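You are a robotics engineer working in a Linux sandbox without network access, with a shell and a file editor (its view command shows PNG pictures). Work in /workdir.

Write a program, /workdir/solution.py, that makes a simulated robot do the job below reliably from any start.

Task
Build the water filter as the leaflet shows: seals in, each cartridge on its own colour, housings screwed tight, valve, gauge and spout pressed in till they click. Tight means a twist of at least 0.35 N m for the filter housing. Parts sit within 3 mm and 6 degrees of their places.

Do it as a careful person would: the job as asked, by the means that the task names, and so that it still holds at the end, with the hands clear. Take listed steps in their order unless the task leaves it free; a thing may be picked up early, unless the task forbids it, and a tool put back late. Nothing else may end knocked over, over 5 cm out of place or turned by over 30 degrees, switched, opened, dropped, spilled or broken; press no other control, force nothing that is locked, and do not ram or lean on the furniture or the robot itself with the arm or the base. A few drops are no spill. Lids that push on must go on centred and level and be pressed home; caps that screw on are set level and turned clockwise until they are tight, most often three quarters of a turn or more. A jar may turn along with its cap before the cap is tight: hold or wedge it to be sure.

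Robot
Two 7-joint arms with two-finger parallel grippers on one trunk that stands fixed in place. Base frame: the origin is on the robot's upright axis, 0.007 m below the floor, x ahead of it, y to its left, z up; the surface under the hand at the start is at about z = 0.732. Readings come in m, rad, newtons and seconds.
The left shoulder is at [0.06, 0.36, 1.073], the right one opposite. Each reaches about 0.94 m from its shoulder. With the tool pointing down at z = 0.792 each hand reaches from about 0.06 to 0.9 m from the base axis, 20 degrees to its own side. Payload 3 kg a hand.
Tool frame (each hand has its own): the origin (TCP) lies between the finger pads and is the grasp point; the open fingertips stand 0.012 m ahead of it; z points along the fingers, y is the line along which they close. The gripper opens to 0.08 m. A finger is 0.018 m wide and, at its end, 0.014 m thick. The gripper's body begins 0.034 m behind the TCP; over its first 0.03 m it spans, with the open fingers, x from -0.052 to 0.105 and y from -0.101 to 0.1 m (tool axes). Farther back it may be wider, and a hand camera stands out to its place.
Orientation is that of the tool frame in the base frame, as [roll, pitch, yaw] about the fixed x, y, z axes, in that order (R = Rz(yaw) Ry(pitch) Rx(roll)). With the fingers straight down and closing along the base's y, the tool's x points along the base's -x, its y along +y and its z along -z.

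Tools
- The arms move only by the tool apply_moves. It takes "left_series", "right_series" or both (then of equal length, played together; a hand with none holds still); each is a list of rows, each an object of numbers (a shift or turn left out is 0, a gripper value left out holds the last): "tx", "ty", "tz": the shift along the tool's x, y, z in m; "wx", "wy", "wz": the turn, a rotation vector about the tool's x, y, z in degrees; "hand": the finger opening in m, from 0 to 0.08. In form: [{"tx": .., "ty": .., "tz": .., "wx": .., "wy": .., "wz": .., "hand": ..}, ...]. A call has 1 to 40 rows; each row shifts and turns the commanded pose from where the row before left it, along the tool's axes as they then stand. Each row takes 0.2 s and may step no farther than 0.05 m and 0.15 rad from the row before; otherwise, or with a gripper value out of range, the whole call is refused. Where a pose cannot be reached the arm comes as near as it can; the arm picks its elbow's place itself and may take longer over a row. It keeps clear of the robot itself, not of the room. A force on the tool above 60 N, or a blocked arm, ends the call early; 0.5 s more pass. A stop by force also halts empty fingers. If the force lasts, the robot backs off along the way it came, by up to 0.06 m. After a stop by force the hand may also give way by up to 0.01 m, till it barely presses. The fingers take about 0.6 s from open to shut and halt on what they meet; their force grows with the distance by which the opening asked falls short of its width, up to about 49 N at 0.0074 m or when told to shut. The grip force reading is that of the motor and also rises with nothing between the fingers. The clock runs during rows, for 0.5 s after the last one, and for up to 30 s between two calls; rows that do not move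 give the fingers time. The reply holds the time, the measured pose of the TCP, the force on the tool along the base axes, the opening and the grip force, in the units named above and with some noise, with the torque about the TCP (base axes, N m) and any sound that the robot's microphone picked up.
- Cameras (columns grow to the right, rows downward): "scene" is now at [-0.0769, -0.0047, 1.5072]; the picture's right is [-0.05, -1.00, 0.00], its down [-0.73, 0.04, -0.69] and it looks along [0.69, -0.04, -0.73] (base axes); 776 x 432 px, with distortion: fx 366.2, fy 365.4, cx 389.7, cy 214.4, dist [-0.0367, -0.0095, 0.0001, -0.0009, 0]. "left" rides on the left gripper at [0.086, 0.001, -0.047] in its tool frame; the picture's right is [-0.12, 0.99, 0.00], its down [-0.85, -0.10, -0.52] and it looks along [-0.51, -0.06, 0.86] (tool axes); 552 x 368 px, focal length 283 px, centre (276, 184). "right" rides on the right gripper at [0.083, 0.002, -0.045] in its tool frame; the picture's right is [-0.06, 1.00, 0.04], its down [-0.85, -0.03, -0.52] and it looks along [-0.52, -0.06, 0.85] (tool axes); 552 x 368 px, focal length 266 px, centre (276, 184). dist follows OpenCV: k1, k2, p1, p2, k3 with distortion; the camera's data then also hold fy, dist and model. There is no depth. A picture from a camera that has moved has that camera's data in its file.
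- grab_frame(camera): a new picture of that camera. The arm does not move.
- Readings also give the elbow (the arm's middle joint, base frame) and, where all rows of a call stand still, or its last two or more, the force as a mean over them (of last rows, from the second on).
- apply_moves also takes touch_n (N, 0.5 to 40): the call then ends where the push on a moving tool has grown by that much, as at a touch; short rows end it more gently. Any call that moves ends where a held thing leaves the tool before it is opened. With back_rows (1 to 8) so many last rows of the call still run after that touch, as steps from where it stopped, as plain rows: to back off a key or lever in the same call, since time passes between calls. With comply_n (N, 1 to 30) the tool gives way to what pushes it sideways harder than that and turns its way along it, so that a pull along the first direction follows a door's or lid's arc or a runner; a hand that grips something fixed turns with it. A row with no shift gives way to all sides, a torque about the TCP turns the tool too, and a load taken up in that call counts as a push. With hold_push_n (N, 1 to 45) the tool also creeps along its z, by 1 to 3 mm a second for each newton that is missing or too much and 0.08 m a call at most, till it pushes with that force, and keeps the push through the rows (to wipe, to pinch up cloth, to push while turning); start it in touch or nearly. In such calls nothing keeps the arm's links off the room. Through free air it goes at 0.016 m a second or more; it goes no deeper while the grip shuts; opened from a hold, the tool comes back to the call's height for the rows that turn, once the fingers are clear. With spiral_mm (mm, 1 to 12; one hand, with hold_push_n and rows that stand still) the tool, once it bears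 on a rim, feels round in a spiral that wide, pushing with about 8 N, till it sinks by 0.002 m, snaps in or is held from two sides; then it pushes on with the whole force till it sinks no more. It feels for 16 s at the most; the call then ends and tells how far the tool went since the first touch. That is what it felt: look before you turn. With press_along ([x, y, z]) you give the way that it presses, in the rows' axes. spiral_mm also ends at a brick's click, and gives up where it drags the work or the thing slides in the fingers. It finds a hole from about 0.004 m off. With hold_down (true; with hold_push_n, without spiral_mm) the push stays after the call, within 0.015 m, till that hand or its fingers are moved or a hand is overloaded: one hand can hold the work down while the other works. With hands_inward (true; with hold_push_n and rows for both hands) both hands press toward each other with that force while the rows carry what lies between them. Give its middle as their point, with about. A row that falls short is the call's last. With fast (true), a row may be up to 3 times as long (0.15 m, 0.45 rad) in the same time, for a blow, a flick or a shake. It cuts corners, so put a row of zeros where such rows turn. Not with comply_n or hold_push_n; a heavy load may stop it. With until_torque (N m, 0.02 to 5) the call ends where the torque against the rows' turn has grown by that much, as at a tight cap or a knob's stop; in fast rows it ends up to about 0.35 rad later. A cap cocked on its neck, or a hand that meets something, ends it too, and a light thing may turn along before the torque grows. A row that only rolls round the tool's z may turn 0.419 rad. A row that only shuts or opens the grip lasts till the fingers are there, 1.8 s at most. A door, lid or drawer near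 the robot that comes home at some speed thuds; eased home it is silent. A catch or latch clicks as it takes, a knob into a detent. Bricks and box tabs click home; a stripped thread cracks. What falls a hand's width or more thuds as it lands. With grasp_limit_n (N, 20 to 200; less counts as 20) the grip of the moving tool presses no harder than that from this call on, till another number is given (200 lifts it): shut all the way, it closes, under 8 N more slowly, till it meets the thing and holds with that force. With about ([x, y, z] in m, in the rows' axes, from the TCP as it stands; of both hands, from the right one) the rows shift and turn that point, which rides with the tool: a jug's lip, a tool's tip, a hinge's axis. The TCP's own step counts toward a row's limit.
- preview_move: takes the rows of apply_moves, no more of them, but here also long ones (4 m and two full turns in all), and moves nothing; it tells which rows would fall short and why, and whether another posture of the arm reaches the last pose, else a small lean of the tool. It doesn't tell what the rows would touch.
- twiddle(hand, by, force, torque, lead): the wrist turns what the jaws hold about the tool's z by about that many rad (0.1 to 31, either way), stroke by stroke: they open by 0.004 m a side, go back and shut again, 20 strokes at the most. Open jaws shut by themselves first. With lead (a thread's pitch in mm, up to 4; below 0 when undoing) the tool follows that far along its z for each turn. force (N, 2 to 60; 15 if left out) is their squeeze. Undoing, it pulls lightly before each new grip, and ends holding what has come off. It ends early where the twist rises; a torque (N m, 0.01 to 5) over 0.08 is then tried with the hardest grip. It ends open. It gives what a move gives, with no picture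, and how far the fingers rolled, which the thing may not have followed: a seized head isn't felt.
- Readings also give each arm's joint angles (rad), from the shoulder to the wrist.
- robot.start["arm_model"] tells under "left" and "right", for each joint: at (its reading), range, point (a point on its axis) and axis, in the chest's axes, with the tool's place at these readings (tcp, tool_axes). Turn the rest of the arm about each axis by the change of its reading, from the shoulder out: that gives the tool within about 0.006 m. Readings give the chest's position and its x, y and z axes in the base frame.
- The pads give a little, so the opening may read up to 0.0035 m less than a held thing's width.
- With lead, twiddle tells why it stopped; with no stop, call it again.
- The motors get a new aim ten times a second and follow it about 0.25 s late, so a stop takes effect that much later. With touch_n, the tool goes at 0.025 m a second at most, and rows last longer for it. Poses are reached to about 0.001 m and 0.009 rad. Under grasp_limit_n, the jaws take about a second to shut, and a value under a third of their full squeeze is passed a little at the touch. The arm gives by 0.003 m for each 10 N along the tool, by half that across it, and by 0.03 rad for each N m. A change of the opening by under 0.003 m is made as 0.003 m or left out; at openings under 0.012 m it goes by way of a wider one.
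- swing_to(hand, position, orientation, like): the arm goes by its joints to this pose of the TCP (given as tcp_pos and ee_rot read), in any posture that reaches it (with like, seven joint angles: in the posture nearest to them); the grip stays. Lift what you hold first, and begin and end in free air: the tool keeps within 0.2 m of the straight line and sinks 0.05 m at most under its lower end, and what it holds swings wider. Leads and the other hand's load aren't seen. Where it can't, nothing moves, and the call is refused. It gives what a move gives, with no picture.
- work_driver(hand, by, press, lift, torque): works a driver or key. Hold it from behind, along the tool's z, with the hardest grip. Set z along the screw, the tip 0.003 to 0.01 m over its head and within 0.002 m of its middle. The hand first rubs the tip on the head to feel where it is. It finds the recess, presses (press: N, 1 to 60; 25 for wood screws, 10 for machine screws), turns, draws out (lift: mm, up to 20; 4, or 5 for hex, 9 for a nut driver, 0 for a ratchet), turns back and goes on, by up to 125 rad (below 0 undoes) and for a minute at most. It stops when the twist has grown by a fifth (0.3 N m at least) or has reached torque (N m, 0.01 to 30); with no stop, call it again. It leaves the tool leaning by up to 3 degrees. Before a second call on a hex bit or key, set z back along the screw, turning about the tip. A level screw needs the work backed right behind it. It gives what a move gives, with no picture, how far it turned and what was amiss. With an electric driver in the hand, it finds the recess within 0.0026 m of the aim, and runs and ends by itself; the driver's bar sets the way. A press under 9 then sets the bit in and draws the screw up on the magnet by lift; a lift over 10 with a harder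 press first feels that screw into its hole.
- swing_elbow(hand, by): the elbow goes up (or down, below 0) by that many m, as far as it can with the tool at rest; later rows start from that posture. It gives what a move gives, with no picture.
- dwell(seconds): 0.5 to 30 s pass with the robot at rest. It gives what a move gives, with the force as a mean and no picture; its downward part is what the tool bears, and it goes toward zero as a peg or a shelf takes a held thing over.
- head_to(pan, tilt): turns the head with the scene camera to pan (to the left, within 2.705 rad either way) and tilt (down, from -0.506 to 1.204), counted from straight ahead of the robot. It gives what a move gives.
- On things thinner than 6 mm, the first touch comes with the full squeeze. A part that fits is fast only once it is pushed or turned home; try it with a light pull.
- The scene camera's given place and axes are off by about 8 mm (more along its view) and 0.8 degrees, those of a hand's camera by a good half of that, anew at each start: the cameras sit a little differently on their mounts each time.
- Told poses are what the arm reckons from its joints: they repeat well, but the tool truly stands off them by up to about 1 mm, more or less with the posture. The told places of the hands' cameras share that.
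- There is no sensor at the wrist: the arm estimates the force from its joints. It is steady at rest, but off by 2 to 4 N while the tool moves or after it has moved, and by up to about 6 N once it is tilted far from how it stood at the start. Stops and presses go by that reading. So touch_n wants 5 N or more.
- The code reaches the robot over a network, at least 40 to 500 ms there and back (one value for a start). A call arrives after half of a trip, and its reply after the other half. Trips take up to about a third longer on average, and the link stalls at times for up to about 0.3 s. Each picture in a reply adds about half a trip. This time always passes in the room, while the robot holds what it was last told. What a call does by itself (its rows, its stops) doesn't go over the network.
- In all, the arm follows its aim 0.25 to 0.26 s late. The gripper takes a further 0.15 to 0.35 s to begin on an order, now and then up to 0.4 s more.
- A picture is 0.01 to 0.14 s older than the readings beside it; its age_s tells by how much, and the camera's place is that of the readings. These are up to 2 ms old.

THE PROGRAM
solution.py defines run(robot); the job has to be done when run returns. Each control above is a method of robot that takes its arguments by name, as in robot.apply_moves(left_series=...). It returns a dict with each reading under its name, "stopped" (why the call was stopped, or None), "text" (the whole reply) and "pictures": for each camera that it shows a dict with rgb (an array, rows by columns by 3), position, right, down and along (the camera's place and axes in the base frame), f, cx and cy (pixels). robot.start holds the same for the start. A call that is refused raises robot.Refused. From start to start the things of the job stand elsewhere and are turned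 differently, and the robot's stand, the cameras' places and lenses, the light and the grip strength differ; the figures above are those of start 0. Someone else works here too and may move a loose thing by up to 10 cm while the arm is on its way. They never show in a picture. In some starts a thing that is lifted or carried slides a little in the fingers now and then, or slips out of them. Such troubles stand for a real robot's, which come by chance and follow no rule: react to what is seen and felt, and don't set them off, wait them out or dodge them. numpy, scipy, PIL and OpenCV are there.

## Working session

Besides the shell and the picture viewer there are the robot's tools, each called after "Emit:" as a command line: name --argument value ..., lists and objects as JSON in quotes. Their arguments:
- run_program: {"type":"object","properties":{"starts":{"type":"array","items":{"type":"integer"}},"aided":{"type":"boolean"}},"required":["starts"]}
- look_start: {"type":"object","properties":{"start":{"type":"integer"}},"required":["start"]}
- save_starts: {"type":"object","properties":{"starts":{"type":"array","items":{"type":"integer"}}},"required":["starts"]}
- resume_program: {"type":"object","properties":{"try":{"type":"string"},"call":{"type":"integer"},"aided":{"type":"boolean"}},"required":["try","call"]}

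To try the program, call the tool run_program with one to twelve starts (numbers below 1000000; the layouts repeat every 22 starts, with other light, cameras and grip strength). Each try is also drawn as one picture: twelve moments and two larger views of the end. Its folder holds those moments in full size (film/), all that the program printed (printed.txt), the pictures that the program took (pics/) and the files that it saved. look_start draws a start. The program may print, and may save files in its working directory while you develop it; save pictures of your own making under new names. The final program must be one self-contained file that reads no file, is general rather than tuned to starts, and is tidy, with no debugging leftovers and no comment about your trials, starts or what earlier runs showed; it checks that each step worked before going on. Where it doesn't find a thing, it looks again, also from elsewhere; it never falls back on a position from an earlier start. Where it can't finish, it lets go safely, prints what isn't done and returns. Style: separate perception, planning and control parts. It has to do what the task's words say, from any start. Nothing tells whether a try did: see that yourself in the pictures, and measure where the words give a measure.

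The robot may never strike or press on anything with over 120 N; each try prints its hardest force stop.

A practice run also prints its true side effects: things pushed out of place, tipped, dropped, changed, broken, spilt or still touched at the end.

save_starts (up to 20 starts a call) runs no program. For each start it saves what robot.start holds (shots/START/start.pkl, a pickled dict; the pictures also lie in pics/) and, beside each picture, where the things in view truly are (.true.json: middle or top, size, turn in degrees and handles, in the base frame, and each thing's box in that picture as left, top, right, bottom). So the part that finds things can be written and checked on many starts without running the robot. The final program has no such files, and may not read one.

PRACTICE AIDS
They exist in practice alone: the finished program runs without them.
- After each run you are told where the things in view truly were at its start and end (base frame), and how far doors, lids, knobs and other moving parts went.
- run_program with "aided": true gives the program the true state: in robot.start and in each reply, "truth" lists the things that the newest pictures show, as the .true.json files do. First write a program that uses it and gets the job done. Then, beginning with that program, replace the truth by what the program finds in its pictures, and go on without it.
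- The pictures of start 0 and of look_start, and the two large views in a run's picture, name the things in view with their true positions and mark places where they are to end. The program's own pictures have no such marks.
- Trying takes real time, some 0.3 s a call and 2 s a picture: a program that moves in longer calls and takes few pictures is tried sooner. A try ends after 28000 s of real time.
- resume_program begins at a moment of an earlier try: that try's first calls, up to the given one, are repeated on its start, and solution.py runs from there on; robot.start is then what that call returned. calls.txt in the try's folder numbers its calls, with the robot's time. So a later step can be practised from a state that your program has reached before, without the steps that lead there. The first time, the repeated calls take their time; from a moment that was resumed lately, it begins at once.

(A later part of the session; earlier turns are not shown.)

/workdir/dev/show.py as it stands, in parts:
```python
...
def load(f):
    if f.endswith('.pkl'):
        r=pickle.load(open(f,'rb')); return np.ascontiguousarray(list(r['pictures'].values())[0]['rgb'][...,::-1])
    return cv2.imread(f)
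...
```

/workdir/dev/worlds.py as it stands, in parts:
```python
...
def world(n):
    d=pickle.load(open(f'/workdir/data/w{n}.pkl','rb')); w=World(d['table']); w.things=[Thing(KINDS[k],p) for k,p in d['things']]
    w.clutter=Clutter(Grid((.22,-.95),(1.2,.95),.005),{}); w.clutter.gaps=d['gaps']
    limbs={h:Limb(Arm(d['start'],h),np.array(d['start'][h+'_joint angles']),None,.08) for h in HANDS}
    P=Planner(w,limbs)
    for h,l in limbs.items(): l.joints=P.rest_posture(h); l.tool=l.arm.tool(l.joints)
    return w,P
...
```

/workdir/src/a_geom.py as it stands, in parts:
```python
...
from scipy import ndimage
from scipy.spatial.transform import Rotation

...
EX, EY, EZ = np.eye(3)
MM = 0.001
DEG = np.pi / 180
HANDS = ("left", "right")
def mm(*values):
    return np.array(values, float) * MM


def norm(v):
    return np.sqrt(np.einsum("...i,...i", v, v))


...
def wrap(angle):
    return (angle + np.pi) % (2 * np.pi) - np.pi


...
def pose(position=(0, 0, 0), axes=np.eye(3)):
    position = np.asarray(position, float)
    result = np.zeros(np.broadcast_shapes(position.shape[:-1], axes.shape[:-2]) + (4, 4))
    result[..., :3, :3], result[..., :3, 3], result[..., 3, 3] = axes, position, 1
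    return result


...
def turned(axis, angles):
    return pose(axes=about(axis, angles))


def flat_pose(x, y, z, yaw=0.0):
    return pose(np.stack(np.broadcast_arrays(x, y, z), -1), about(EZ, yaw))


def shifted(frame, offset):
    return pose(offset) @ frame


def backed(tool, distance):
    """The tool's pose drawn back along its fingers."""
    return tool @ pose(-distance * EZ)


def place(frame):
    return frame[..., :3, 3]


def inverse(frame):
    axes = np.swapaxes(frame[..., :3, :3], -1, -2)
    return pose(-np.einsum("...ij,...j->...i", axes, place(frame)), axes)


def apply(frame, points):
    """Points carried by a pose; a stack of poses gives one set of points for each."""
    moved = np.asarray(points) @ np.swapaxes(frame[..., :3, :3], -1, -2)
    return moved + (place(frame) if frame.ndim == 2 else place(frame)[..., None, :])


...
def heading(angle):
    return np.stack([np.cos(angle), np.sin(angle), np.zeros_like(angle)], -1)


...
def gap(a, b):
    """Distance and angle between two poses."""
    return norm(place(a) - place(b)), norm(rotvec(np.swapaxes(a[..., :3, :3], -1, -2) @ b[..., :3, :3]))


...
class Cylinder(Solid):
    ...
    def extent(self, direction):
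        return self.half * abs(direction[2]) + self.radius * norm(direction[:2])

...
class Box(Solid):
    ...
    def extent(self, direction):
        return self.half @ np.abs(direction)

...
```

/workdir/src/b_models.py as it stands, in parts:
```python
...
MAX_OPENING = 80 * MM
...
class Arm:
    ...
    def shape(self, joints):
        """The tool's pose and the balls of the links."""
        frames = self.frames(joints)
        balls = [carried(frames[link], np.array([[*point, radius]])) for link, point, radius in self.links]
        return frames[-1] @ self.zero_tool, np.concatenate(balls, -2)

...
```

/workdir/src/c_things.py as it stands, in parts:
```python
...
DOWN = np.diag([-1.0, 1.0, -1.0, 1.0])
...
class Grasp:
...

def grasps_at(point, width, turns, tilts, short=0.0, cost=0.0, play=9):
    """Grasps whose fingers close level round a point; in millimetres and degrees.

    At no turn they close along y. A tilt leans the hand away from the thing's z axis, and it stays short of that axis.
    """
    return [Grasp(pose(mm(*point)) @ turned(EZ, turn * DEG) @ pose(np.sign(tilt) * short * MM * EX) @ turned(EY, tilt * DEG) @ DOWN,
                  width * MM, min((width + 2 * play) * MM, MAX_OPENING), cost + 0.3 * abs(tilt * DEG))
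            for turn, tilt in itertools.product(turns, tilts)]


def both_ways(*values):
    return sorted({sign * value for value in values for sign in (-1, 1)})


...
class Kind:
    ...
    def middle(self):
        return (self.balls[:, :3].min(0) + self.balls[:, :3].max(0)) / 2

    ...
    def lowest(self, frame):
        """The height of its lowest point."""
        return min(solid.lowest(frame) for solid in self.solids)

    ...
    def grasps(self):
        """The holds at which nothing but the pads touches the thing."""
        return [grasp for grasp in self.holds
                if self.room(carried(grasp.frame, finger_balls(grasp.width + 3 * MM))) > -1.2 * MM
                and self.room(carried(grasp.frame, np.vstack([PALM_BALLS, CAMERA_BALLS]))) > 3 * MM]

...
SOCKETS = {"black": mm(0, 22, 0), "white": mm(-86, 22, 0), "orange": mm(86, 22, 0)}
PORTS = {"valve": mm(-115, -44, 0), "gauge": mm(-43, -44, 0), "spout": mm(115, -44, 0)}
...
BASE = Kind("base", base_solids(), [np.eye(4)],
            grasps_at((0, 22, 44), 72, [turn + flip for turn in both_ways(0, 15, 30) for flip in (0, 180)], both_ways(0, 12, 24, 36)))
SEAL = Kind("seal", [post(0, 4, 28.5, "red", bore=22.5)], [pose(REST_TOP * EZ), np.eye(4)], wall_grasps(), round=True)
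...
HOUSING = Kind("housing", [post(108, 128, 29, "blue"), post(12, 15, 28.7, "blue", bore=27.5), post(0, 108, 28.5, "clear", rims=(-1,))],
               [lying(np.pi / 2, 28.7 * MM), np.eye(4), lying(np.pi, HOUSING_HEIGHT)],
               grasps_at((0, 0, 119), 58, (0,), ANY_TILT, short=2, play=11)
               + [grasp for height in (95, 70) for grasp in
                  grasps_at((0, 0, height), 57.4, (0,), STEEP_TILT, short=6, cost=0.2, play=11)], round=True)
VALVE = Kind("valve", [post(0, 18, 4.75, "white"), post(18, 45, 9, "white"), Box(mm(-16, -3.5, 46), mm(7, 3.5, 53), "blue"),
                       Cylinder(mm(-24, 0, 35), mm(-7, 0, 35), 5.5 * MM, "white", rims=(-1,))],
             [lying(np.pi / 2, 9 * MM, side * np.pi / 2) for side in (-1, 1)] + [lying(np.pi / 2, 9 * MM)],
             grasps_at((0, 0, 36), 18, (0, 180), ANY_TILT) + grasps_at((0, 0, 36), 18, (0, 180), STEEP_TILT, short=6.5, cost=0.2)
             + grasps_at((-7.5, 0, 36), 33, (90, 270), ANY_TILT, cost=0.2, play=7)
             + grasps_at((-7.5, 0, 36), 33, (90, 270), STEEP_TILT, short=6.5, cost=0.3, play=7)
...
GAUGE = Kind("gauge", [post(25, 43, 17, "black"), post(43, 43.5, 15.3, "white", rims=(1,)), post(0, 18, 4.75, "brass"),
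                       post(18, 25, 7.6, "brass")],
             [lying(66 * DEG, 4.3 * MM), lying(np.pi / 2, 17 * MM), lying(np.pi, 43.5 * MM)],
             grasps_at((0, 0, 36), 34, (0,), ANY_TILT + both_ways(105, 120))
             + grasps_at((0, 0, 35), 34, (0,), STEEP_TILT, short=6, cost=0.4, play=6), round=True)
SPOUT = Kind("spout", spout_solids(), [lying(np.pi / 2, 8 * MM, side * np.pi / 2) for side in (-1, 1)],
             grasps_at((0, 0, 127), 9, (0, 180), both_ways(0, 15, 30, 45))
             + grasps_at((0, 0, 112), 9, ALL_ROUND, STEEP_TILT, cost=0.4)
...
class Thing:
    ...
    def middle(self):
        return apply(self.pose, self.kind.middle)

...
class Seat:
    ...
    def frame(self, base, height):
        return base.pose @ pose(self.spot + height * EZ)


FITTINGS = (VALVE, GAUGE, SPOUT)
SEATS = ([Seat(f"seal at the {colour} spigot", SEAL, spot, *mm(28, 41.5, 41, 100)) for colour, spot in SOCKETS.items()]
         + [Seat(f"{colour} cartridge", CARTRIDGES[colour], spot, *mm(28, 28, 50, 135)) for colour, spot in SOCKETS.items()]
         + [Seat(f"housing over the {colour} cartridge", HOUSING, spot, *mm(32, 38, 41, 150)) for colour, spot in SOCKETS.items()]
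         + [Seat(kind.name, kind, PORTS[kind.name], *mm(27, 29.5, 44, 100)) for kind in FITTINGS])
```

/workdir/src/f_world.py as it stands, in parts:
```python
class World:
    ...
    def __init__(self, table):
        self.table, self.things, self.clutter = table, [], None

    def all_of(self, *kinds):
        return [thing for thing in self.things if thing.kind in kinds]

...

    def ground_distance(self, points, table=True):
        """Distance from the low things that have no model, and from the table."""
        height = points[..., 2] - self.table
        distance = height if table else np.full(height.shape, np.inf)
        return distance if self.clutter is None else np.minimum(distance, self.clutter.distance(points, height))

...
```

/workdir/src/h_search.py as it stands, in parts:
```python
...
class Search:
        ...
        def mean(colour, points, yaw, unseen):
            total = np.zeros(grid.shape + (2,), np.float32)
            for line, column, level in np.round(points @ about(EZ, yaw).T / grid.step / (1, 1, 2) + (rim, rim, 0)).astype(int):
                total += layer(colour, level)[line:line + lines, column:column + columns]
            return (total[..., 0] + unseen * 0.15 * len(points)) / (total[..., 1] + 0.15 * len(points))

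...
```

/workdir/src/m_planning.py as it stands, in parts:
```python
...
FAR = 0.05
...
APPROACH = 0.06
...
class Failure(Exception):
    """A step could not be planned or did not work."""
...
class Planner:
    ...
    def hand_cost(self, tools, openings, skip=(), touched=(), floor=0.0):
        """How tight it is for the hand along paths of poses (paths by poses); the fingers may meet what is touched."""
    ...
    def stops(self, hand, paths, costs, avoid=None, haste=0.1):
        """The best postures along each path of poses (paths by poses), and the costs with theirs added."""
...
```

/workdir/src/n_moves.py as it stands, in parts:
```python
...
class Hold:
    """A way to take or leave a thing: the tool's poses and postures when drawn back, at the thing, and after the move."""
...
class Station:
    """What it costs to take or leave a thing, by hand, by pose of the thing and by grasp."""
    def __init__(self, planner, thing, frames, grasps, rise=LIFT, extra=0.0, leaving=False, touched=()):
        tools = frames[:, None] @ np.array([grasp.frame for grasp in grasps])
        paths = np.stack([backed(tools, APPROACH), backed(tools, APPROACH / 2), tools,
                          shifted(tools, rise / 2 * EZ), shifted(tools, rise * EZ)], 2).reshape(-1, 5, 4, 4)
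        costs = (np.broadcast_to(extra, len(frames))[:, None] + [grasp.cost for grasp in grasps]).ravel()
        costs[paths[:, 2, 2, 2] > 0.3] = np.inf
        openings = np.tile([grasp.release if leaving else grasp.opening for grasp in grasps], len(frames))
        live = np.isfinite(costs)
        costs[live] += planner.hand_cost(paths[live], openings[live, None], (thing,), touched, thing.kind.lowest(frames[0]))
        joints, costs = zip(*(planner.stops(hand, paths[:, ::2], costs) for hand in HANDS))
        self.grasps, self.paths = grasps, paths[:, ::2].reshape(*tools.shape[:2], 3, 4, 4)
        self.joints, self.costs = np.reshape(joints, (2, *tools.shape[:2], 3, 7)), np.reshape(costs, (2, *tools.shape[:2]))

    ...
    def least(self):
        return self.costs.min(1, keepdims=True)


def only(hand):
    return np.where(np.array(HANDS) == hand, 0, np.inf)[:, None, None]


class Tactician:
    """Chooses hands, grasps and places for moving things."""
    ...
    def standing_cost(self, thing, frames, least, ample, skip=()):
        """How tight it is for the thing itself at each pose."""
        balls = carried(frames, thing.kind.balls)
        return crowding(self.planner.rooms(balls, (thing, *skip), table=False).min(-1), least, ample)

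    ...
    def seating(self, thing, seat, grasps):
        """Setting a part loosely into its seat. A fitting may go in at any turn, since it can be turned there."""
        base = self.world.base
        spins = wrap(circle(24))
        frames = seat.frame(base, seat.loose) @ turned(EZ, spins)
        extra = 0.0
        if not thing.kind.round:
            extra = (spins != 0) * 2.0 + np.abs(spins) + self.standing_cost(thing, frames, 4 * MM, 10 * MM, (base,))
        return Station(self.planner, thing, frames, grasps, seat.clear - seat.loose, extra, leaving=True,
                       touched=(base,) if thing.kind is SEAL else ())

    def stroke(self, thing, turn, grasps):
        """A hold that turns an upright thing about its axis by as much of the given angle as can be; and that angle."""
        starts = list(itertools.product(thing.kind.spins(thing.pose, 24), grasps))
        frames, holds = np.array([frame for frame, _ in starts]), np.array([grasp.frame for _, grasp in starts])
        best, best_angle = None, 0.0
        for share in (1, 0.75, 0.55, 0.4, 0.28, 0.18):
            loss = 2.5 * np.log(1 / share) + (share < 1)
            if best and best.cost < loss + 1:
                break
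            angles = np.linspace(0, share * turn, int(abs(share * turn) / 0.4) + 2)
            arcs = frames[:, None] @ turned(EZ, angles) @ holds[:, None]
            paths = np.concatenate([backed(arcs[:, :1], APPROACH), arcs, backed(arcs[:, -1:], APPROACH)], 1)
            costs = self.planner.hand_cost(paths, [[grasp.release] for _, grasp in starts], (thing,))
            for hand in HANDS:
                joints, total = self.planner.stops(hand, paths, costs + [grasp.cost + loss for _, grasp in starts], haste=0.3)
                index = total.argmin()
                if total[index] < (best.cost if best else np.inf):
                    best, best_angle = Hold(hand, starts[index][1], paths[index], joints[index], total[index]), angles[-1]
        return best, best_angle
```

```bash
cd /workdir && python - <<'EOF'
p='/workdir/src/c_things.py'; s=open(p).read()
s=s.replace('''            grasps_at((0, 22, 44), 72, [turn + flip for turn in both_ways(0, 15, 30) for flip in (0, 180)], both_ways(0, 12, 24, 36)))''',
'''            [grasp for x in (0, -86, 86) for grasp in
             grasps_at((x, 22, 44), 72, range(0, 360, 15), both_ways(0, 12, 24, 36), cost=abs(x) / 100)])''')
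open(p,'w').write(s)
p='/workdir/src/n_moves.py'; s=open(p).read()
a=s.index('    def stroke(')
s=s[:a]+'''    def spots(self, thing, count=60):
        """Resting poses on free parts of the table, with their costs."""
        kind, random = thing.kind, self.planner.random
        rests = np.array([rest for rest in kind.rests[:2] if kind.lowest(rest) < 2 * MM])
        x, y, yaw = random.uniform((0.4, -0.5, -np.pi), (0.76, 0.5, np.pi), (12 * count, 3)).T
        frames = flat_pose(x, y, self.world.table, yaw) @ rests[random.integers(len(rests), size=len(x))]
        costs = self.standing_cost(thing, frames, 0.025, FAR) + np.where(self.world.on_table(place(frames)), 0, np.inf)
        best = np.argsort(costs, kind="stable")[:count]
        return frames[best], costs[best]

    def detour(self, thing, before, after, grasps):
        """Setting a thing down to take it anew: the station for that, and the costs of going on from each of its poses.

        Before and after are the costs so far and from then on, by hand and grasp; the former for the given grasps.
        """
        spots, costs = self.spots(thing)
        frames = thing.kind.spins(spots[:, None], 12)
        spins, frames = frames.shape[1], frames.reshape(-1, 4, 4)
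        again = Station(self.planner, thing, frames, thing.kind.grasps, extra=np.repeat(costs, spins)[:, None] + after)
        onward = again.costs.min((0, 2)).reshape(-1, spins).min(1)
        return Station(self.planner, thing, frames, grasps, extra=np.repeat(onward, spins)[:, None] + before + DETOUR, leaving=True)

    def pick(self, thing, seat):
        """The hold in which to take a part that is bound for a seat; None if there is none."""
        taking, seating = self.taking(thing), self.seating(thing, seat, thing.kind.grasps)
        onward = seating.least
        if taking.costs.min() + seating.costs.min() + DETOUR + 2 < (taking.least + onward).min():
            onward = np.minimum(onward, self.detour(thing, np.where(taking.least < np.inf, 0, np.inf), onward, taking.grasps).least)
        return taking.best(onward)

    def along(self, thing, ways, grasps, extra=0.0):
        """The best hold that takes a thing along one of the ways (ways by poses), and the number of that way."""
        tools = ways[:, None] @ np.array([grasp.frame for grasp in grasps])[:, None]
        tools = tools.reshape(-1, *ways.shape[1:])
        paths = np.concatenate([backed(tools[:, :1], APPROACH), tools, backed(tools[:, -1:], APPROACH)], 1)
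        costs = (np.broadcast_to(extra, len(ways))[:, None] + [grasp.cost for grasp in grasps]).ravel()
        costs += self.planner.hand_cost(paths, np.tile([grasp.release for grasp in grasps], len(ways))[:, None], (thing,))
        joints, costs = map(np.array, zip(*(self.planner.stops(hand, paths, costs, haste=0.3) for hand in HANDS)))
        hand, best = np.unravel_index(costs.argmin(), costs.shape)
        way, grasp = divmod(best, len(grasps))
        return Hold(HANDS[hand], grasps[grasp], paths[best], joints[hand, best], costs[hand, best]), way

    def stroke(self, thing, turn, grasps):
        """A hold that turns an upright thing about its axis by as much of the given angle as can be; and that angle."""
        starts, found = thing.kind.spins(thing.pose, 24), []
        for share in (1, 0.75, 0.55, 0.4, 0.28, 0.18):
            loss = 2.5 * np.log(1 / share) + (share < 1)
            if all(hold.cost > loss + 0.5 for hold, _ in found):
                angles = np.linspace(0, share * turn, int(abs(share * turn) / 0.4) + 2)
                found.append((self.along(thing, starts[:, None] @ turned(EZ, angles), grasps, loss)[0], angles[-1]))
        hold, angle = min(found, key=lambda option: option[0].cost)
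        if hold.cost == np.inf:
            raise Failure(f"no hand can turn the {thing.kind.name}")
        return hold, angle

    def stretch(self, frames):
        """For each pose of the base, how far from its shoulder a wrist has to go to work on the farthest seat."""
        leans = [(spot, 0, [0]) for spot in SOCKETS.values()]
        leans += [(PORTS["valve"], 45, [180, 225, 270]), (PORTS["gauge"], 25, [240, 270, 300])]
        wrists = [spot + 0.06 * EZ + WRIST * (np.cos(tilt * DEG) * EZ + np.sin(tilt * DEG) * heading(np.array(sides) * DEG))
                  for spot, tilt, sides in leans]
        return np.max([np.min([norm(apply(frames, points) - limb.arm.shoulder).min(-1) for limb in self.planner.limbs.values()], 0)
                       for points in wrists], 0)

    def drag(self):
        """A hold that draws the base nearer if it stands too far off to work on; else None."""
        base, count = self.world.base, 1500
        shifts, yaws = self.planner.random.normal(0, 0.07, (count, 3)) * (1, 1, 0), self.planner.random.normal(0, 0.35, count)
        shares = np.linspace(0, 1, 6)
        ways = shifted(base.pose @ turned(EZ, yaws[:, None] * shares), shifts[:, None] * shares[:, None])
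        excess = np.maximum(self.stretch(ways[:, ::5]) - EASY_STRETCH, 0)
        if excess[0, 0] < 0.02:
            return None
        costs = np.where(excess[:, 1] < excess[:, 0] - 0.015, 120 * excess[:, 1] + 6 * norm(shifts) + np.abs(yaws), np.inf)
        costs += self.standing_cost(base, ways[:, 2:], 6 * MM, 30 * MM).mean(1)
        best = np.argsort(costs)[:6]
        hold = self.along(base, ways[best], BASE.grasps, costs[best])[0]
        return hold if hold.cost < np.inf else None
'''
s=s.replace("costs = (np.broadcast_to(extra, len(frames))[:, None] + [grasp.cost for grasp in grasps]).ravel()\n        costs[paths[:, 2, 2, 2] > 0.3] = np.inf",
"costs = (np.broadcast_to(extra, (2, *tools.shape[:2])) + [grasp.cost for grasp in grasps]).reshape(2, -1)\n        costs[:, paths[:, 2, 2, 2] > 0.3] = np.inf")
s=s.replace("live = np.isfinite(costs)\n        costs[live] +=","live = np.isfinite(costs).any(0)\n        costs[:, live] +=")
s=s.replace("planner.stops(hand, paths[:, ::2], costs) for hand in HANDS","planner.stops(hand, paths[:, ::2], cost) for hand, cost in zip(HANDS, costs)")
s=s.replace("extra = (spins != 0) * 2.0 + np.abs(spins) + self.standing_cost(thing, frames, 4 * MM, 10 * MM, (base,))","extra = (spins != 0) * 2.0 + 0.5 * np.abs(spins) + self.standing_cost(thing, frames, 4 * MM, 10 * MM, (base,))")
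s=s.replace("        extra = 0.0\n","        extra = np.zeros(len(spins))\n").replace("seat.clear - seat.loose, extra,","seat.clear - seat.loose, extra[:, None],")
s="\n\nDETOUR, WRIST, EASY_STRETCH = 3.0, 0.207, 0.765\n"+s
open(p,'w').write(s)
p='/workdir/src/f_world.py'; s=open(p).read()
s=s.replace("self.table, self.things, self.clutter = table, [], None","self.table, self.things, self.clutter, self.extent = table, [], None, None")
s=s.replace('''    def ground_distance''','''    def mark_extent(self):
        """Notes the area between the things as a part of the table that is surely there."""
        self.extent = Delaunay([thing.middle[:2] for thing in self.things])

    def on_table(self, points):
        return self.extent.find_simplex(points[..., :2]) >= 0

    def ground_distance''')
open(p,'w').write(s)
p='/workdir/src/a_geom.py'; s=open(p).read()
s=s.replace("from scipy.spatial.transform","from scipy.spatial import Delaunay\nfrom scipy.spatial.transform")
open(p,'w').write(s)
EOF
cd dev; sed -i 's/    P=Planner(w,limbs)/    P=Planner(w,limbs); w.mark_extent()/' worlds.py; cat > q1.py <<'EOF'
from worlds import *
for n in map(int,sys.argv[1:]):
    w,P=world(n); T=Tactician(P); out=[]; t0=time.time(); done=[]
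    out.append('%.3f'%T.stretch(w.base.pose))
    for _ in range(2):
      h=T.drag()
      if h: 
        f=h.tools[-2]@inverse(h.grasp.frame); g=gap(f,w.base.pose); w.base.pose=f; out.append('DRAG %.0f/%.0f c%.1f ->%.3f'%(g[0]*1e3,g[1]/DEG,h.cost,T.stretch(f)))
    for seat in SEATS:
        best=None
        for t in w.all_of(seat.kind):
            if t in done: continue
            c=T.taking(t).costs.min(); c=c if c<99 else -1
            if best is None or c>best[0]: best=(c,t)
        t=best[1]; h=T.pick(t,seat)
        s=f"{seat.kind.name[:2]}:"+(f"{h.hand[0]}{np.degrees(h.grasp.tilt):.0f}/{h.cost:.1f}" if h else f"X")
        if h and h.cost<T.taking(t).costs.min()+T.seating(t,seat,[h.grasp]).costs[HANDS.index(h.hand)].min()-.01: s+='D'
        t.pose=seat.frame(w.base,seat.home); done.append(t)
        if t.kind is HOUSING:
            try: h,ang=T.stroke(t,-4.3,[g for g in t.kind.grasps if g.tilt<.01]); s+=f"[{-ang:.1f}/{h.cost:.1f}]" if h.cost>1.1 else ''
            except Failure: s+='[X]'
        if t.kind in(VALVE,GAUGE):
            goal=t.pose; left=2.6; s+='['
            try:
                for i in range(5):
                    t.pose=goal@turned(EZ,-left); h,ang=T.stroke(t,left,t.kind.grasps); left-=ang; s+=f"{ang:.1f} "
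                    if left<.01: break
            except Failure: s+='X'
            t.pose=goal; s=s.strip()+']'
        if t.kind in FITTINGS or t.kind is HOUSING or not h or h.cost>1.5: out.append(s)
    print(n,' '.join(out),'t%.0f'%(time.time()-t0),flush=True)
EOF
export OMP_NUM_THREADS=1; (python q1.py 0 1 2 3 4 5 6 7 8 9 10 >/tmp/a & python q1.py 11 12 13 14 15 16 17 18 19 20 21 >/tmp/b; wait); cat /tmp/a /tmp/b
```

```text
0 0.699 se:r24/1.8 ho:r78/1.5 ho:r66/1.3 ho:r66/1.6 va:r78/15.1D[1.0 0.4 1.1] ga:l54/1.1[1.0 0.6 0.9] sp:r0/0.4 t35
1 0.622 ho:r42/0.9 ho:r42/1.2 ho:r0/0.6 va:r78/11.3D[1.0 0.4 1.1] ga:X[1.0 0.6 0.9] sp:r0/0.3 t36
2 0.582 ho:r90/5.1 ho:l54/1.3 ho:r42/1.0 va:r78/11.5D[1.0 1.2 0.4] ga:r30/1.2[0.5 0.6 0.6 0.7 0.2] sp:r0/1.1 t37
3 0.698 ho:X ho:r54/1.6 ho:r10/0.4 va:r66/5.8[0.7 0.7 0.8 0.3] ga:r66/1.5[1.0 0.6 0.9] sp:r0/0.6 t36
4 0.691 ho:r78/2.8 ho:r66/1.4 ho:r54/1.0 va:r66/6.1[1.0 1.6] ga:r66/3.0[1.0 0.6 0.9] sp:r0/0.3 t32
5 0.666 ho:l90/3.1 ho:r66/1.3 ho:r66/1.5 va:r66/11.3D[1.4 1.2] ga:r54/1.3[1.0 0.6 0.9] sp:r0/0.4 t32
6 0.699 ho:l78/2.6 ho:l66/1.5 ho:r78/1.3 va:r90/11.1D[1.0 0.6 0.9] ga:r66/3.8[1.0 0.6 0.9] sp:r0/0.2 t34
7 0.760 ho:r90/10.0D ho:r90/2.4 ho:l54/1.2 va:r66/8.1[1.0 0.6 0.9] ga:l54/6.8D[0.5 0.6 0.6 0.7 0.2] sp:r0/0.4 t38
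8 0.789 DRAG 93/27 c2.0 ->0.756 ho:l90/6.2D ho:r78/2.6 ho:l66/1.9 va:X[1.0 0.3 1.3] ga:l66/5.6D[0.5 0.6 0.6 0.7 0.2] sp:r15/0.5 t43
9 0.799 DRAG 7/20 c0.8 ->0.760 ho:l66/1.7 ho:l42/1.7 ho:l54/1.2 va:X[1.0 0.6 0.9] ga:l54/6.3D[0.5 0.6 0.6 0.7 0.2] sp:r0/0.4 t42
10 0.714 ho:r54/4.9 ho:r78/1.8 ho:l0/0.3 va:r66/9.0[1.0 1.2 0.4] ga:r66/1.4[0.5 0.6 0.6 0.7 0.2] sp:r0/0.3 t38
11 0.633 ho:r90/4.3 ho:l66/1.9 ho:l0/0.2 va:l105/10.7D[1.0 0.4 1.1] ga:r54/1.5[0.5 0.6 0.6 0.7 0.2] sp:r0/0.3 t41
12 0.527 ho:l66/1.4 ho:l66/1.3 ho:l0/0.4 va:l90/11.1D[1.0 0.3 1.3] ga:r20/1.2[0.5 0.4 0.7 0.4 0.6] sp:r0/0.7 t42
13 0.921 DRAG 33/6 c16.4 ->0.885 bl:X wh:l42/4.1 ho:l66/1.8 ho:r0/0.4 ho:X va:X[X] ga:X[X] sp:l0/0.3 t34
14 0.579 ho:r66/1.2 ho:r66/1.5 ho:l0/0.3 va:r90/11.6D[1.4 1.2] ga:l54/1.5[0.5 0.6 0.6 0.7 0.2] sp:r0/0.3 t38
15 0.618 ho:r90/3.0 ho:l78/1.5 ho:r42/0.9 va:r105/12.8D[1.0 0.4 1.1] ga:r54/1.0[1.0 0.6 0.9] sp:r0/0.3 t33
16 0.821 DRAG 64/20 c5.6 ->0.792 DRAG 2/41 c3.8 ->0.774 ho:r54/1.2 ho:r90/1.9 ho:l42/1.1 va:l78/10.3D[1.0 0.6 0.9] ga:l105/8.9D[0.5 0.6 0.4 0.6 0.5] sp:r15/0.5 t42
17 0.700 ho:r54/1.7 ho:l42/0.9 ho:r42/0.9 va:r120/11.3D[1.0 0.6 0.9] ga:r66/5.2D[0.5 0.6 0.6 0.7 0.2] sp:r42/2.1 t37
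18 0.559 ho:l78/1.5 ho:l90/2.7 ho:r10/0.5 va:r66/7.3[1.0 0.4 1.1] ga:l54/1.1[0.5 0.6 0.6 0.7 0.2] sp:r0/0.4 t38
19 0.880 DRAG 52/23 c7.3 ->0.809 ho:l54/2.1 ho:l66/4.8D ho:l42/0.8 va:X[0.5 X] ga:X[0.5 0.6 0.4 0.6 0.5] sp:l0/0.3 t47
20 0.873 se:r24/2.2 se:r24/3.4 se:r24/3.1 ho:r78/2.1[X] ho:l42/4.6D[X] ho:r42/0.9[X] va:r105/10.7D[1.0 1.6] ga:l54/4.7D[1.0 0.6 0.9] sp:r30/1.3 t45
21 0.572 ho:l78/1.5 ho:l54/1.2 ho:r42/1.0 va:r66/5.8[1.4 1.2] ga:r54/0.9[1.0 0.6 0.9] sp:r0/0.8 t30
```

```bash
cd /workdir && python - <<'EOF'
p='/workdir/src/c_things.py'; s=open(p).read()
s=s.replace("def grasps_at(point, width, turns, tilts, short=0.0, cost=0.0, play=9):","def grasps_at(point, width, turns, tilts, short=0.0, cost=0.0, play=9, lean=0):")
s=s.replace('''    At no turn they close along y. A tilt leans the hand away from the thing's z axis, and it stays short of that axis.
    """
    return [Grasp(pose(mm(*point)) @ turned(EZ, turn * DEG) @ pose(np.sign(tilt) * short * MM * EX) @ turned(EY, tilt * DEG) @ DOWN,
                  width * MM, min((width + 2 * play) * MM, MAX_OPENING), cost + 0.3 * abs(tilt * DEG))
''','''    At no turn they close along y. A tilt takes the hand away from the thing's z axis, and it stays short of that axis.
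    A lean turns all of this about x.
    """
    centre = pose(mm(*point)) @ turned(EX, lean * DEG)
    return [Grasp(centre @ turned(EZ, turn * DEG) @ pose(np.sign(tilt) * short * MM * EX) @ turned(EY, tilt * DEG) @ DOWN,
                  width * MM, min((width + 2 * play) * MM, MAX_OPENING), cost + 0.3 * abs(tilt * DEG))
''')
s=s.replace('''short=6, cost=0.4, play=6), round=True)''','''short=6, cost=0.4, play=6)
             + [grasp for side in (-1, 1) for grasp in
                grasps_at((0, side * 22, 34), 18.5, (0, 180), (0,), cost=1, play=7, lean=-side * 90)][:2], round=True)''')
s=s.replace('''             + [grasp for side in (-1, 1) for grasp in
                grasps_at((0, side * 22, 34), 18.5, (0, 180), (0,), cost=1, play=7, lean=-side * 90)][:2], round=True)''','''             + grasps_at((0, -22, 34), 18.5, (0, 180), both_ways(0, 15, 30), short=6, cost=1, play=7, lean=90), round=True)''')
open(p,'w').write(s)
p='/workdir/src/n_moves.py'; s=open(p).read()
a=s.index('    def spots('); b=s.index('    def stroke(')
s=s[:a]+'''    def spots(self, thing, count=400):
        """Resting poses on free parts of the table, with their costs."""
        kind, random = thing.kind, np.random.default_rng(0)
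        rests = np.array([rest for rest in kind.rests[:2] if kind.lowest(rest) < 2 * MM])
        x, y, yaw = random.uniform((0.4, -0.5, -np.pi), (0.8, 0.5, np.pi), (6 * count, 3)).T
        frames = flat_pose(x, y, self.world.table, yaw) @ rests[random.integers(len(rests), size=len(x))]
        costs = self.standing_cost(thing, frames, 0.02, FAR) + np.where(self.world.on_table(place(frames)), 0, np.inf)
        best = np.argsort(costs, kind="stable")[:count]
        return frames[best], costs[best]

    def detour(self, thing, grasps, before, after):
        """The best way to set a thing down so as to take it anew; None if there is none.

        Before and after are costs by hand and grasp: of the given grasps so far, and of the kind's grasps from then on.
        """
        spots, costs = self.spots(thing)
        frames = thing.kind.spins(spots[:, None], 4)
        spins = frames.shape[1]
        leaving = Station(self.planner, thing, np.vstack(frames), grasps, extra=costs.repeat(spins)[:, None] + before, leaving=True)
        chosen = np.argsort(leaving.costs.min((0, 2)).reshape(-1, spins).min(1))[:100]
        again = Station(self.planner, thing, np.vstack(frames[chosen]), thing.kind.grasps, extra=after + DETOUR)
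        onward = np.full(len(spots), np.inf)
        onward[chosen] = again.costs.min((0, 2)).reshape(-1, spins).min(1)
        return leaving.best(onward.repeat(spins)[:, None])

    def pick(self, thing, seat):
        """The hold in which to take a part that is bound for a seat; None if there is none."""
        grasps = thing.kind.grasps
        taking, seating = self.taking(thing), self.seating(thing, seat, grasps)
        direct = (taking.least + seating.least).min()
        if taking.costs.min() + seating.costs.min() + 2 * DETOUR < direct:
            easiest = np.argsort(taking.costs.min((0, 1)))[:6]
            leaving = self.detour(thing, [grasps[index] for index in easiest], taking.least[..., easiest], seating.least)
            if leaving and leaving.cost < direct:
                return taking.best(only(leaving.hand) + [0 if grasp is leaving.grasp else np.inf for grasp in grasps]), leaving
        return taking.best(seating.least), None

    def along(self, thing, ways, grasps, extra=0.0, moving=()):
        """The best hold that takes a thing along one of the ways (ways by poses), with others moving along."""
        tools = (ways[:, None] @ np.array([grasp.frame for grasp in grasps])[:, None]).reshape(-1, *ways.shape[1:])
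        paths = np.concatenate([backed(tools[:, :1], APPROACH), tools, backed(tools[:, -1:], APPROACH)], 1)
        openings = np.tile([grasp.release for grasp in grasps], len(ways))[:, None]
        costs = (np.broadcast_to(extra, len(ways))[:, None] + [grasp.cost for grasp in grasps]).ravel()
        costs += np.maximum(self.planner.hand_cost(paths[:, :2], openings, (thing,)),
                            self.planner.hand_cost(paths[:, 2:], openings, (thing, *moving)))
        joints, costs = map(np.array, zip(*(self.planner.stops(hand, paths, costs, haste=0.3) for hand in HANDS)))
        hand, best = np.unravel_index(costs.argmin(), costs.shape)
        return Hold(HANDS[hand], grasps[best % len(grasps)], paths[best], joints[hand, best], costs[hand, best])

'''+s[b:]
s=s.replace("grasps, loss)[0], angles[-1]))","grasps, loss), angles[-1]))")
a=s.index('    def stretch(')
s=s[:a]+'''    def stretch(self, frames, wrists):
        """For each pose of the base, how far from a shoulder a wrist has to go to reach one point of each group."""
        shoulders = [limb.arm.shoulder for limb in self.planner.limbs.values()]
        return np.max([np.min([norm(apply(frames, points) - shoulder).min(-1) for shoulder in shoulders], 0) for points in wrists], 0)

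    def drag(self, handle, wrists, easy, most):
        """A hold on the handle that draws the base nearer, if the work on it needs more than the most stretch; else None."""
        base, random, count = self.world.base, self.planner.random, 2500
        if self.stretch(base.pose, wrists) < most:
            return None
        shifts, yaws = random.laplace(0, 0.07, (count, 3)) * (1, 1, 0), wrap(random.laplace(0, 0.5, count))
        shares = np.linspace(0, 1, 7)
        ways = shifted(base.pose @ turned(EZ, yaws[:, None] * shares), shifts[:, None] * shares[:, None])
        before, after = self.stretch(ways[:, ::6], wrists).T
        costs = np.where(after < before - 0.015, 120 * np.maximum(after - easy, 0) + 5 * norm(shifts) + 0.7 * np.abs(yaws), np.inf)
        costs += np.where(self.world.on_table(place(ways[:, -1])), 0, np.inf)
        ways, costs = ways[costs < np.inf], costs[costs < np.inf]
        costs += self.standing_cost(base, ways[:, 2:], 6 * MM, 30 * MM, self.world.mounted).mean(1)
        best = np.argsort(costs)[:5]
        ways = handle.kind.spins((ways[best] @ inverse(base.pose) @ handle.pose)[:, :, None], 24).swapaxes(1, 2)
        hold = self.along(handle, np.vstack(ways), [grasp for grasp in handle.kind.grasps if grasp.tilt < 40 * DEG],
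                          costs[best].repeat(ways.shape[1]), (base, *self.world.mounted))
        return hold if hold.cost < np.inf else None


def wrist_points(spot, tilt=0.0, *sides):
    """Where the wrist is when the hand works at a spot of the base, tilted towards each of the sides; in degrees."""
    return spot + 0.05 * EZ + 0.207 * (np.cos(tilt * DEG) * EZ + np.sin(tilt * DEG) * heading(np.array(sides or [0]) * DEG))


SOCKET_WRISTS = [wrist_points(spot) for spot in SOCKETS.values()]
PORT_WRISTS = [wrist_points(PORTS["valve"], 60, 180, 225, 270), wrist_points(PORTS["valve"], 25, 250), wrist_points(PORTS["gauge"], 30, 270)]
'''
s=s.replace("DETOUR, WRIST, EASY_STRETCH = 3.0, 0.207, 0.765","DETOUR = 3.0")
open(p,'w').write(s)
p='/workdir/src/f_world.py'; s=open(p).read()
s=s.replace("self.table, self.things, self.clutter, self.extent = table, [], None, None","self.table, self.things, self.clutter, self.extent = table, [], None, None\n        self.mounted = {}")
s=s.replace('''    def mark_extent''','''    def mount(self, thing):
        """From now on the thing goes wherever the base goes."""
        self.mounted[thing] = inverse(self.base.pose) @ thing.pose

    def follow_base(self):
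        for thing, frame in self.mounted.items():
            thing.pose = self.base.pose @ frame

    def mark_extent''')
open(p,'w').write(s)
EOF
cd dev; cat > q1.py <<'EOF'
from worlds import *
for n in map(int,sys.argv[1:]):
    w,P=world(n); T=Tactician(P); out=[]; t0=time.time(); done=[]
    def drag(handle,W,*a):
      out.append('%.3f'%T.stretch(w.base.pose,W))
      for _ in range(2):
        h=T.drag(handle,W,*a)
        if h: 
          f=h.tools[-2]@inverse(h.tools[1])@w.base.pose; g=gap(f,w.base.pose); w.base.pose=f; w.follow_base(); out.append('DRAG %.0f/%.0f c%.1f ->%.3f'%(g[0]*1e3,g[1]/DEG,h.cost,T.stretch(f,W)))
    drag(w.base,SOCKET_WRISTS,.77,.795)
    for seat in SEATS:
        if seat.kind is VALVE: drag(done[6],PORT_WRISTS,.73,.78)
        ts=[t for t in w.all_of(seat.kind) if t not in done]
        for t in sorted(ts,key=lambda t:-T.taking(t).costs.min()) if seat.kind is HOUSING else ts:
            h,D=T.pick(t,seat)
            if h: break
        s=f"{seat.kind.name[:2]}:"+(f"{h.hand[0]}{np.degrees(h.grasp.tilt):.0f}/{(D or h).cost:.1f}" if h else f"X")+'D'*bool(D)
        t.pose=seat.frame(w.base,seat.home); done.append(t); w.mount(t)
        if t.kind is HOUSING:
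            try: h,ang=T.stroke(t,-4.3,[g for g in t.kind.grasps if g.tilt<.01]); s+=f"[{-ang:.1f}/{h.cost:.1f}]" if h.cost>1.1 else ''
            except Failure: s+='[X]'
        if t.kind in FITTINGS or t.kind is HOUSING or not h or h.cost>1.5: out.append(s)
    print(n,' '.join(out),'t%.0f'%(time.time()-t0),flush=True)
EOF
export OMP_NUM_THREADS=1; (python q1.py 1 3 7 8 9 >/tmp/a & python q1.py 13 16 19 20 0 >/tmp/b; wait); cat /tmp/a /tmp/b
```

```text
1 0.623 ho:r42/0.9 ho:r42/1.2 ho:r0/0.6 0.554 va:r78/11.3D ga:r90/6.4D sp:r0/0.3 t20
3 0.568 ho:r105/8.8D ho:r54/1.6 ho:r10/0.4 0.723 va:r66/5.8 ga:r66/1.5 sp:r0/0.6 t19
7 0.710 ho:r90/10.8D ho:r90/2.4 ho:l54/1.2 0.803 DRAG 50/56 c1.6 ->0.727 va:r66/6.9 ga:l30/4.6D sp:r30/0.8 t21
8 0.702 ho:r66/3.6 ho:l90/6.5D ho:l66/1.8 0.826 DRAG 136/99 c2.8 ->0.710 va:r90/13.4D ga:r66/2.0 sp:r45/1.9 t22
9 0.684 ho:l66/1.8 ho:l42/1.8 ho:l54/1.2 0.831 DRAG 95/54 c1.9 ->0.729 va:X ga:r30/0.8 sp:r0/0.4 t15
13 0.794 bl:X wh:l42/4.1 ho:l66/3.9 ho:r10/0.5[4.3/1.1] ho:X 0.954 DRAG 176/141 c4.9 ->0.673 va:l42/12.7D ga:X sp:l15/0.7 t19
16 0.822 DRAG 75/68 c2.0 ->0.769 ho:r90/3.7 ho:r54/1.3 ho:l42/1.1 0.857 DRAG 37/59 c1.4 ->0.709 va:l78/10.2D ga:r90/6.5D sp:r15/0.5 t22
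19 0.753 ho:l54/1.7 ho:l66/5.6D ho:l42/0.8 0.915 DRAG 82/123 c2.6 ->0.712 va:l66/19.1D ga:r78/5.1D sp:r45/2.7 t23
20 0.874 se:r24/2.8 se:r24/3.3 se:r24/2.4 ho:r78/2.1[X] ho:l42/4.6D[X] ho:r42/0.9[X] 0.742 va:r105/10.7D ga:l42/4.6D sp:r30/1.3 t24
0 0.645 se:r24/1.8 ho:r78/1.5 ho:r66/1.3 ho:r66/1.6 0.719 va:r78/10.6D ga:l54/1.1 sp:r0/0.4 t15
```

```bash
cd /workdir && cat runs/010_start18/printed.txt | tail -30 | cut -c1-420; python - <<'EOF'
import pickle
d=pickle.load(open('/workdir/data/s18.pkl','rb'))
for t in d['truth']:
    if any(k in t['name'] for k in('gauge','valve','base','housing')): print(t)
EOF
ls runs/004_start0 runs/005_start0
```

```text
  right [0.5727, 0.1585, 0.8733] F [-0.5, -0.2, 6.3] T [-0.14, 0.07, 0.0] w 0.0559 66.7 []
[0.702, 0.792, 0.117, 1.405, -0.101, 0.955, 0.845]
  right [0.5731, 0.1584, 0.8722] F [-0.8, 0.1, -0.7] T [0.03, 0.01, 0.06] w 0.0706 0.2 ['fingers rolled: 3.194', 'strokes: 2']
    housing in tool mm [-0.5  0.  56.2] at [0.573, 0.158, 0.816] tilt 0 yaw -32.0 [0.058, 0.057, 0.128] w 0.0706 0.2 F [-0.8, 0.1, -0.7]
   truth [('filter base', [0.484, 0.163, 0.741], -17.0, 0, [0.27, 0.128, 0.05])]
139.2 20.81191921234131 [0.852, 0.791, -0.082, 1.405, 0.077, 0.953, 1.831]
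  right [0.5727, 0.1585, 0.8707] F [1.0, 1.1, 0.8] T [-0.12, 0.22, 0.17] w 0.0713 0.1 ['fingers rolled: 3.194', 'strokes: 3']
    housing in tool mm [ 0.4 -0.3 55.7] at [0.573, 0.158, 0.815] tilt 0 yaw 145.0 [0.058, 0.057, 0.128] w 0.0713 0.1 F [1.0, 1.1, 0.8]
   truth [('filter base', [0.484, 0.163, 0.741], -17.0, 0, [0.27, 0.128, 0.05])]
167.9 30.76914691925049 [0.461, 0.848, 0.445, 1.395, -0.398, 0.991, -1.021]
  right [0.5732, 0.1581, 0.8689] F [1.2, -1.3, 0.0] T [-0.06, 0.15, -0.03] w 0.0713 0.0 ['fingers rolled: 3.194', 'strokes: 3']
    housing in tool mm [-0.1 -0.3 55.9] at [0.573, 0.158, 0.813] tilt 0 yaw -39.0 [0.058, 0.057, 0.128] w 0.0713 0.0 F [1.2, -1.3, 0.0]
   truth [('filter base', [0.484, 0.163, 0.741], -17.0, 0, [0.27, 0.128, 0.05])]
187.1 23.728227138519287 [0.469, 0.852, 0.433, 1.389, -0.384, 0.995, -0.988]
  right [0.5735, 0.1577, 0.8677] F [0.5, -0.5, -0.2] T [0.11, 0.0, 0.21] w 0.0713 0.1 ['fingers rolled: 2.356', 'strokes: 3', 'stopped: the twist at the wrist rose to the torque asked for']
    housing in tool mm [ 0.   0.  55.7] at [0.573, 0.158, 0.812] tilt 0 yaw 144.0 [0.058, 0.057, 0.128] w 0.0713 0.1 F [0.5, -0.5, -0.2]
   truth [('filter base', [0.484, 0.164, 0.741], -18.0, 0, [0.27, 0.128, 0.05])]
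204.7 25.493245124816895 [0.733, 0.798, 0.072, 1.407, -0.054, 0.942, 0.922]
  right [0.5742, 0.1569, 0.8678] F [1.8, -0.3, 0.9] T [0.13, 0.11, 0.09] w 0.0708 0.1 ['fingers rolled: 0.017', 'strokes: 2', 'stopped: the twist at the wrist rose to the torque asked for']
    housing in tool mm [ 0.8 -0.2 55.8] at [0.573, 0.157, 0.812] tilt 0 yaw 142.0 [0.058, 0.057, 0.128] w 0.0708 0.1 F [1.8, -0.3, 0.9]
   truth [('filter base', [0.484, 0.165, 0.741], -19.0, 0, [0.27, 0.128, 0.05])]
218.1 17.868890047073364 [0.747, 0.796, 0.052, 1.408, -0.038, 0.941, 1.018]
{'name': 'filter base', 'centre': [0.484, 0.163, 0.741], 'size': [0.27, 0.128, 0.05], 'yaw': -17.0, 'tilt': 0, 'foot_top_z': [0.716, 0.766]}
{'name': 'filter housing', 'centre': [0.632, -0.047, 0.744], 'size': [0.058, 0.057, 0.128], 'yaw': 70.0, 'tilt': 90, 'foot_top_z': [0.716, 0.773]}
{'name': 'filter housing', 'centre': [0.439, -0.257, 0.744], 'size': [0.058, 0.057, 0.128], 'yaw': -77.0, 'tilt': 90, 'foot_top_z': [0.716, 0.773]}
{'name': 'filter housing', 'centre': [0.819, -0.105, 0.78], 'size': [0.058, 0.057, 0.128], 'yaw': 152.0, 'tilt': 0, 'foot_top_z': [0.716, 0.844]}
{'name': 'inlet valve', 'centre': [0.425, -0.031, 0.724], 'size': [0.033, 0.018, 0.053], 'yaw': -168.0, 'tilt': 90, 'foot_top_z': [0.712, 0.735]}
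{'name': 'pressure gauge', 'centre': [0.741, -0.086, 0.729], 'size': [0.034, 0.034, 0.044], 'yaw': -68.0, 'tilt': 66, 'foot_top_z': [0.702, 0.756]}
runs/004_start0:
base.pkl
calls.txt
film.png
gauge.pkl
hous.pkl
leaf.pkl
leaf0.pkl
leaf1.pkl
leaf2.pkl
leaf3.pkl
printed.txt
solution.py
valve.pkl

runs/005_start0:
Lb0.pkl
Lb1.pkl
Lb2.pkl
Lb3.pkl
Lb4.pkl
Lb5.pkl
Lb6.pkl
Rb0.pkl
Rb1.pkl
Rb2.pkl
Rb3.pkl
Rb4.pkl
Rb5.pkl
Rb6.pkl
calls.txt
cart0.pkl
film.png
hand0.pkl
hand1.pkl
hand2.pkl
hand3.pkl
hand4.pkl
own0.pkl
own1.pkl
printed.txt
seal0.pkl
solution.py
spout0.pkl
spout1.pkl
```

```bash
cd /workdir/dev; cat > /tmp/v.py <<'EOF'
import pickle,cv2,numpy as np
def im(f):
    r=pickle.load(open(f,'rb')); return list(r['pictures'].values())[0]['rgb'][...,::-1]
L=[im(f'/workdir/runs/004_start0/{n}.pkl') for n in ('leaf','leaf3','gauge','leaf2')]
cv2.imwrite('a.png',cv2.resize(np.vstack([np.hstack(L[:2]),np.hstack(L[2:])]),None,fx=1.3,fy=1.3,interpolation=cv2.INTER_CUBIC))
EOF
python /tmp/v.py
```

```text
(no output)
```

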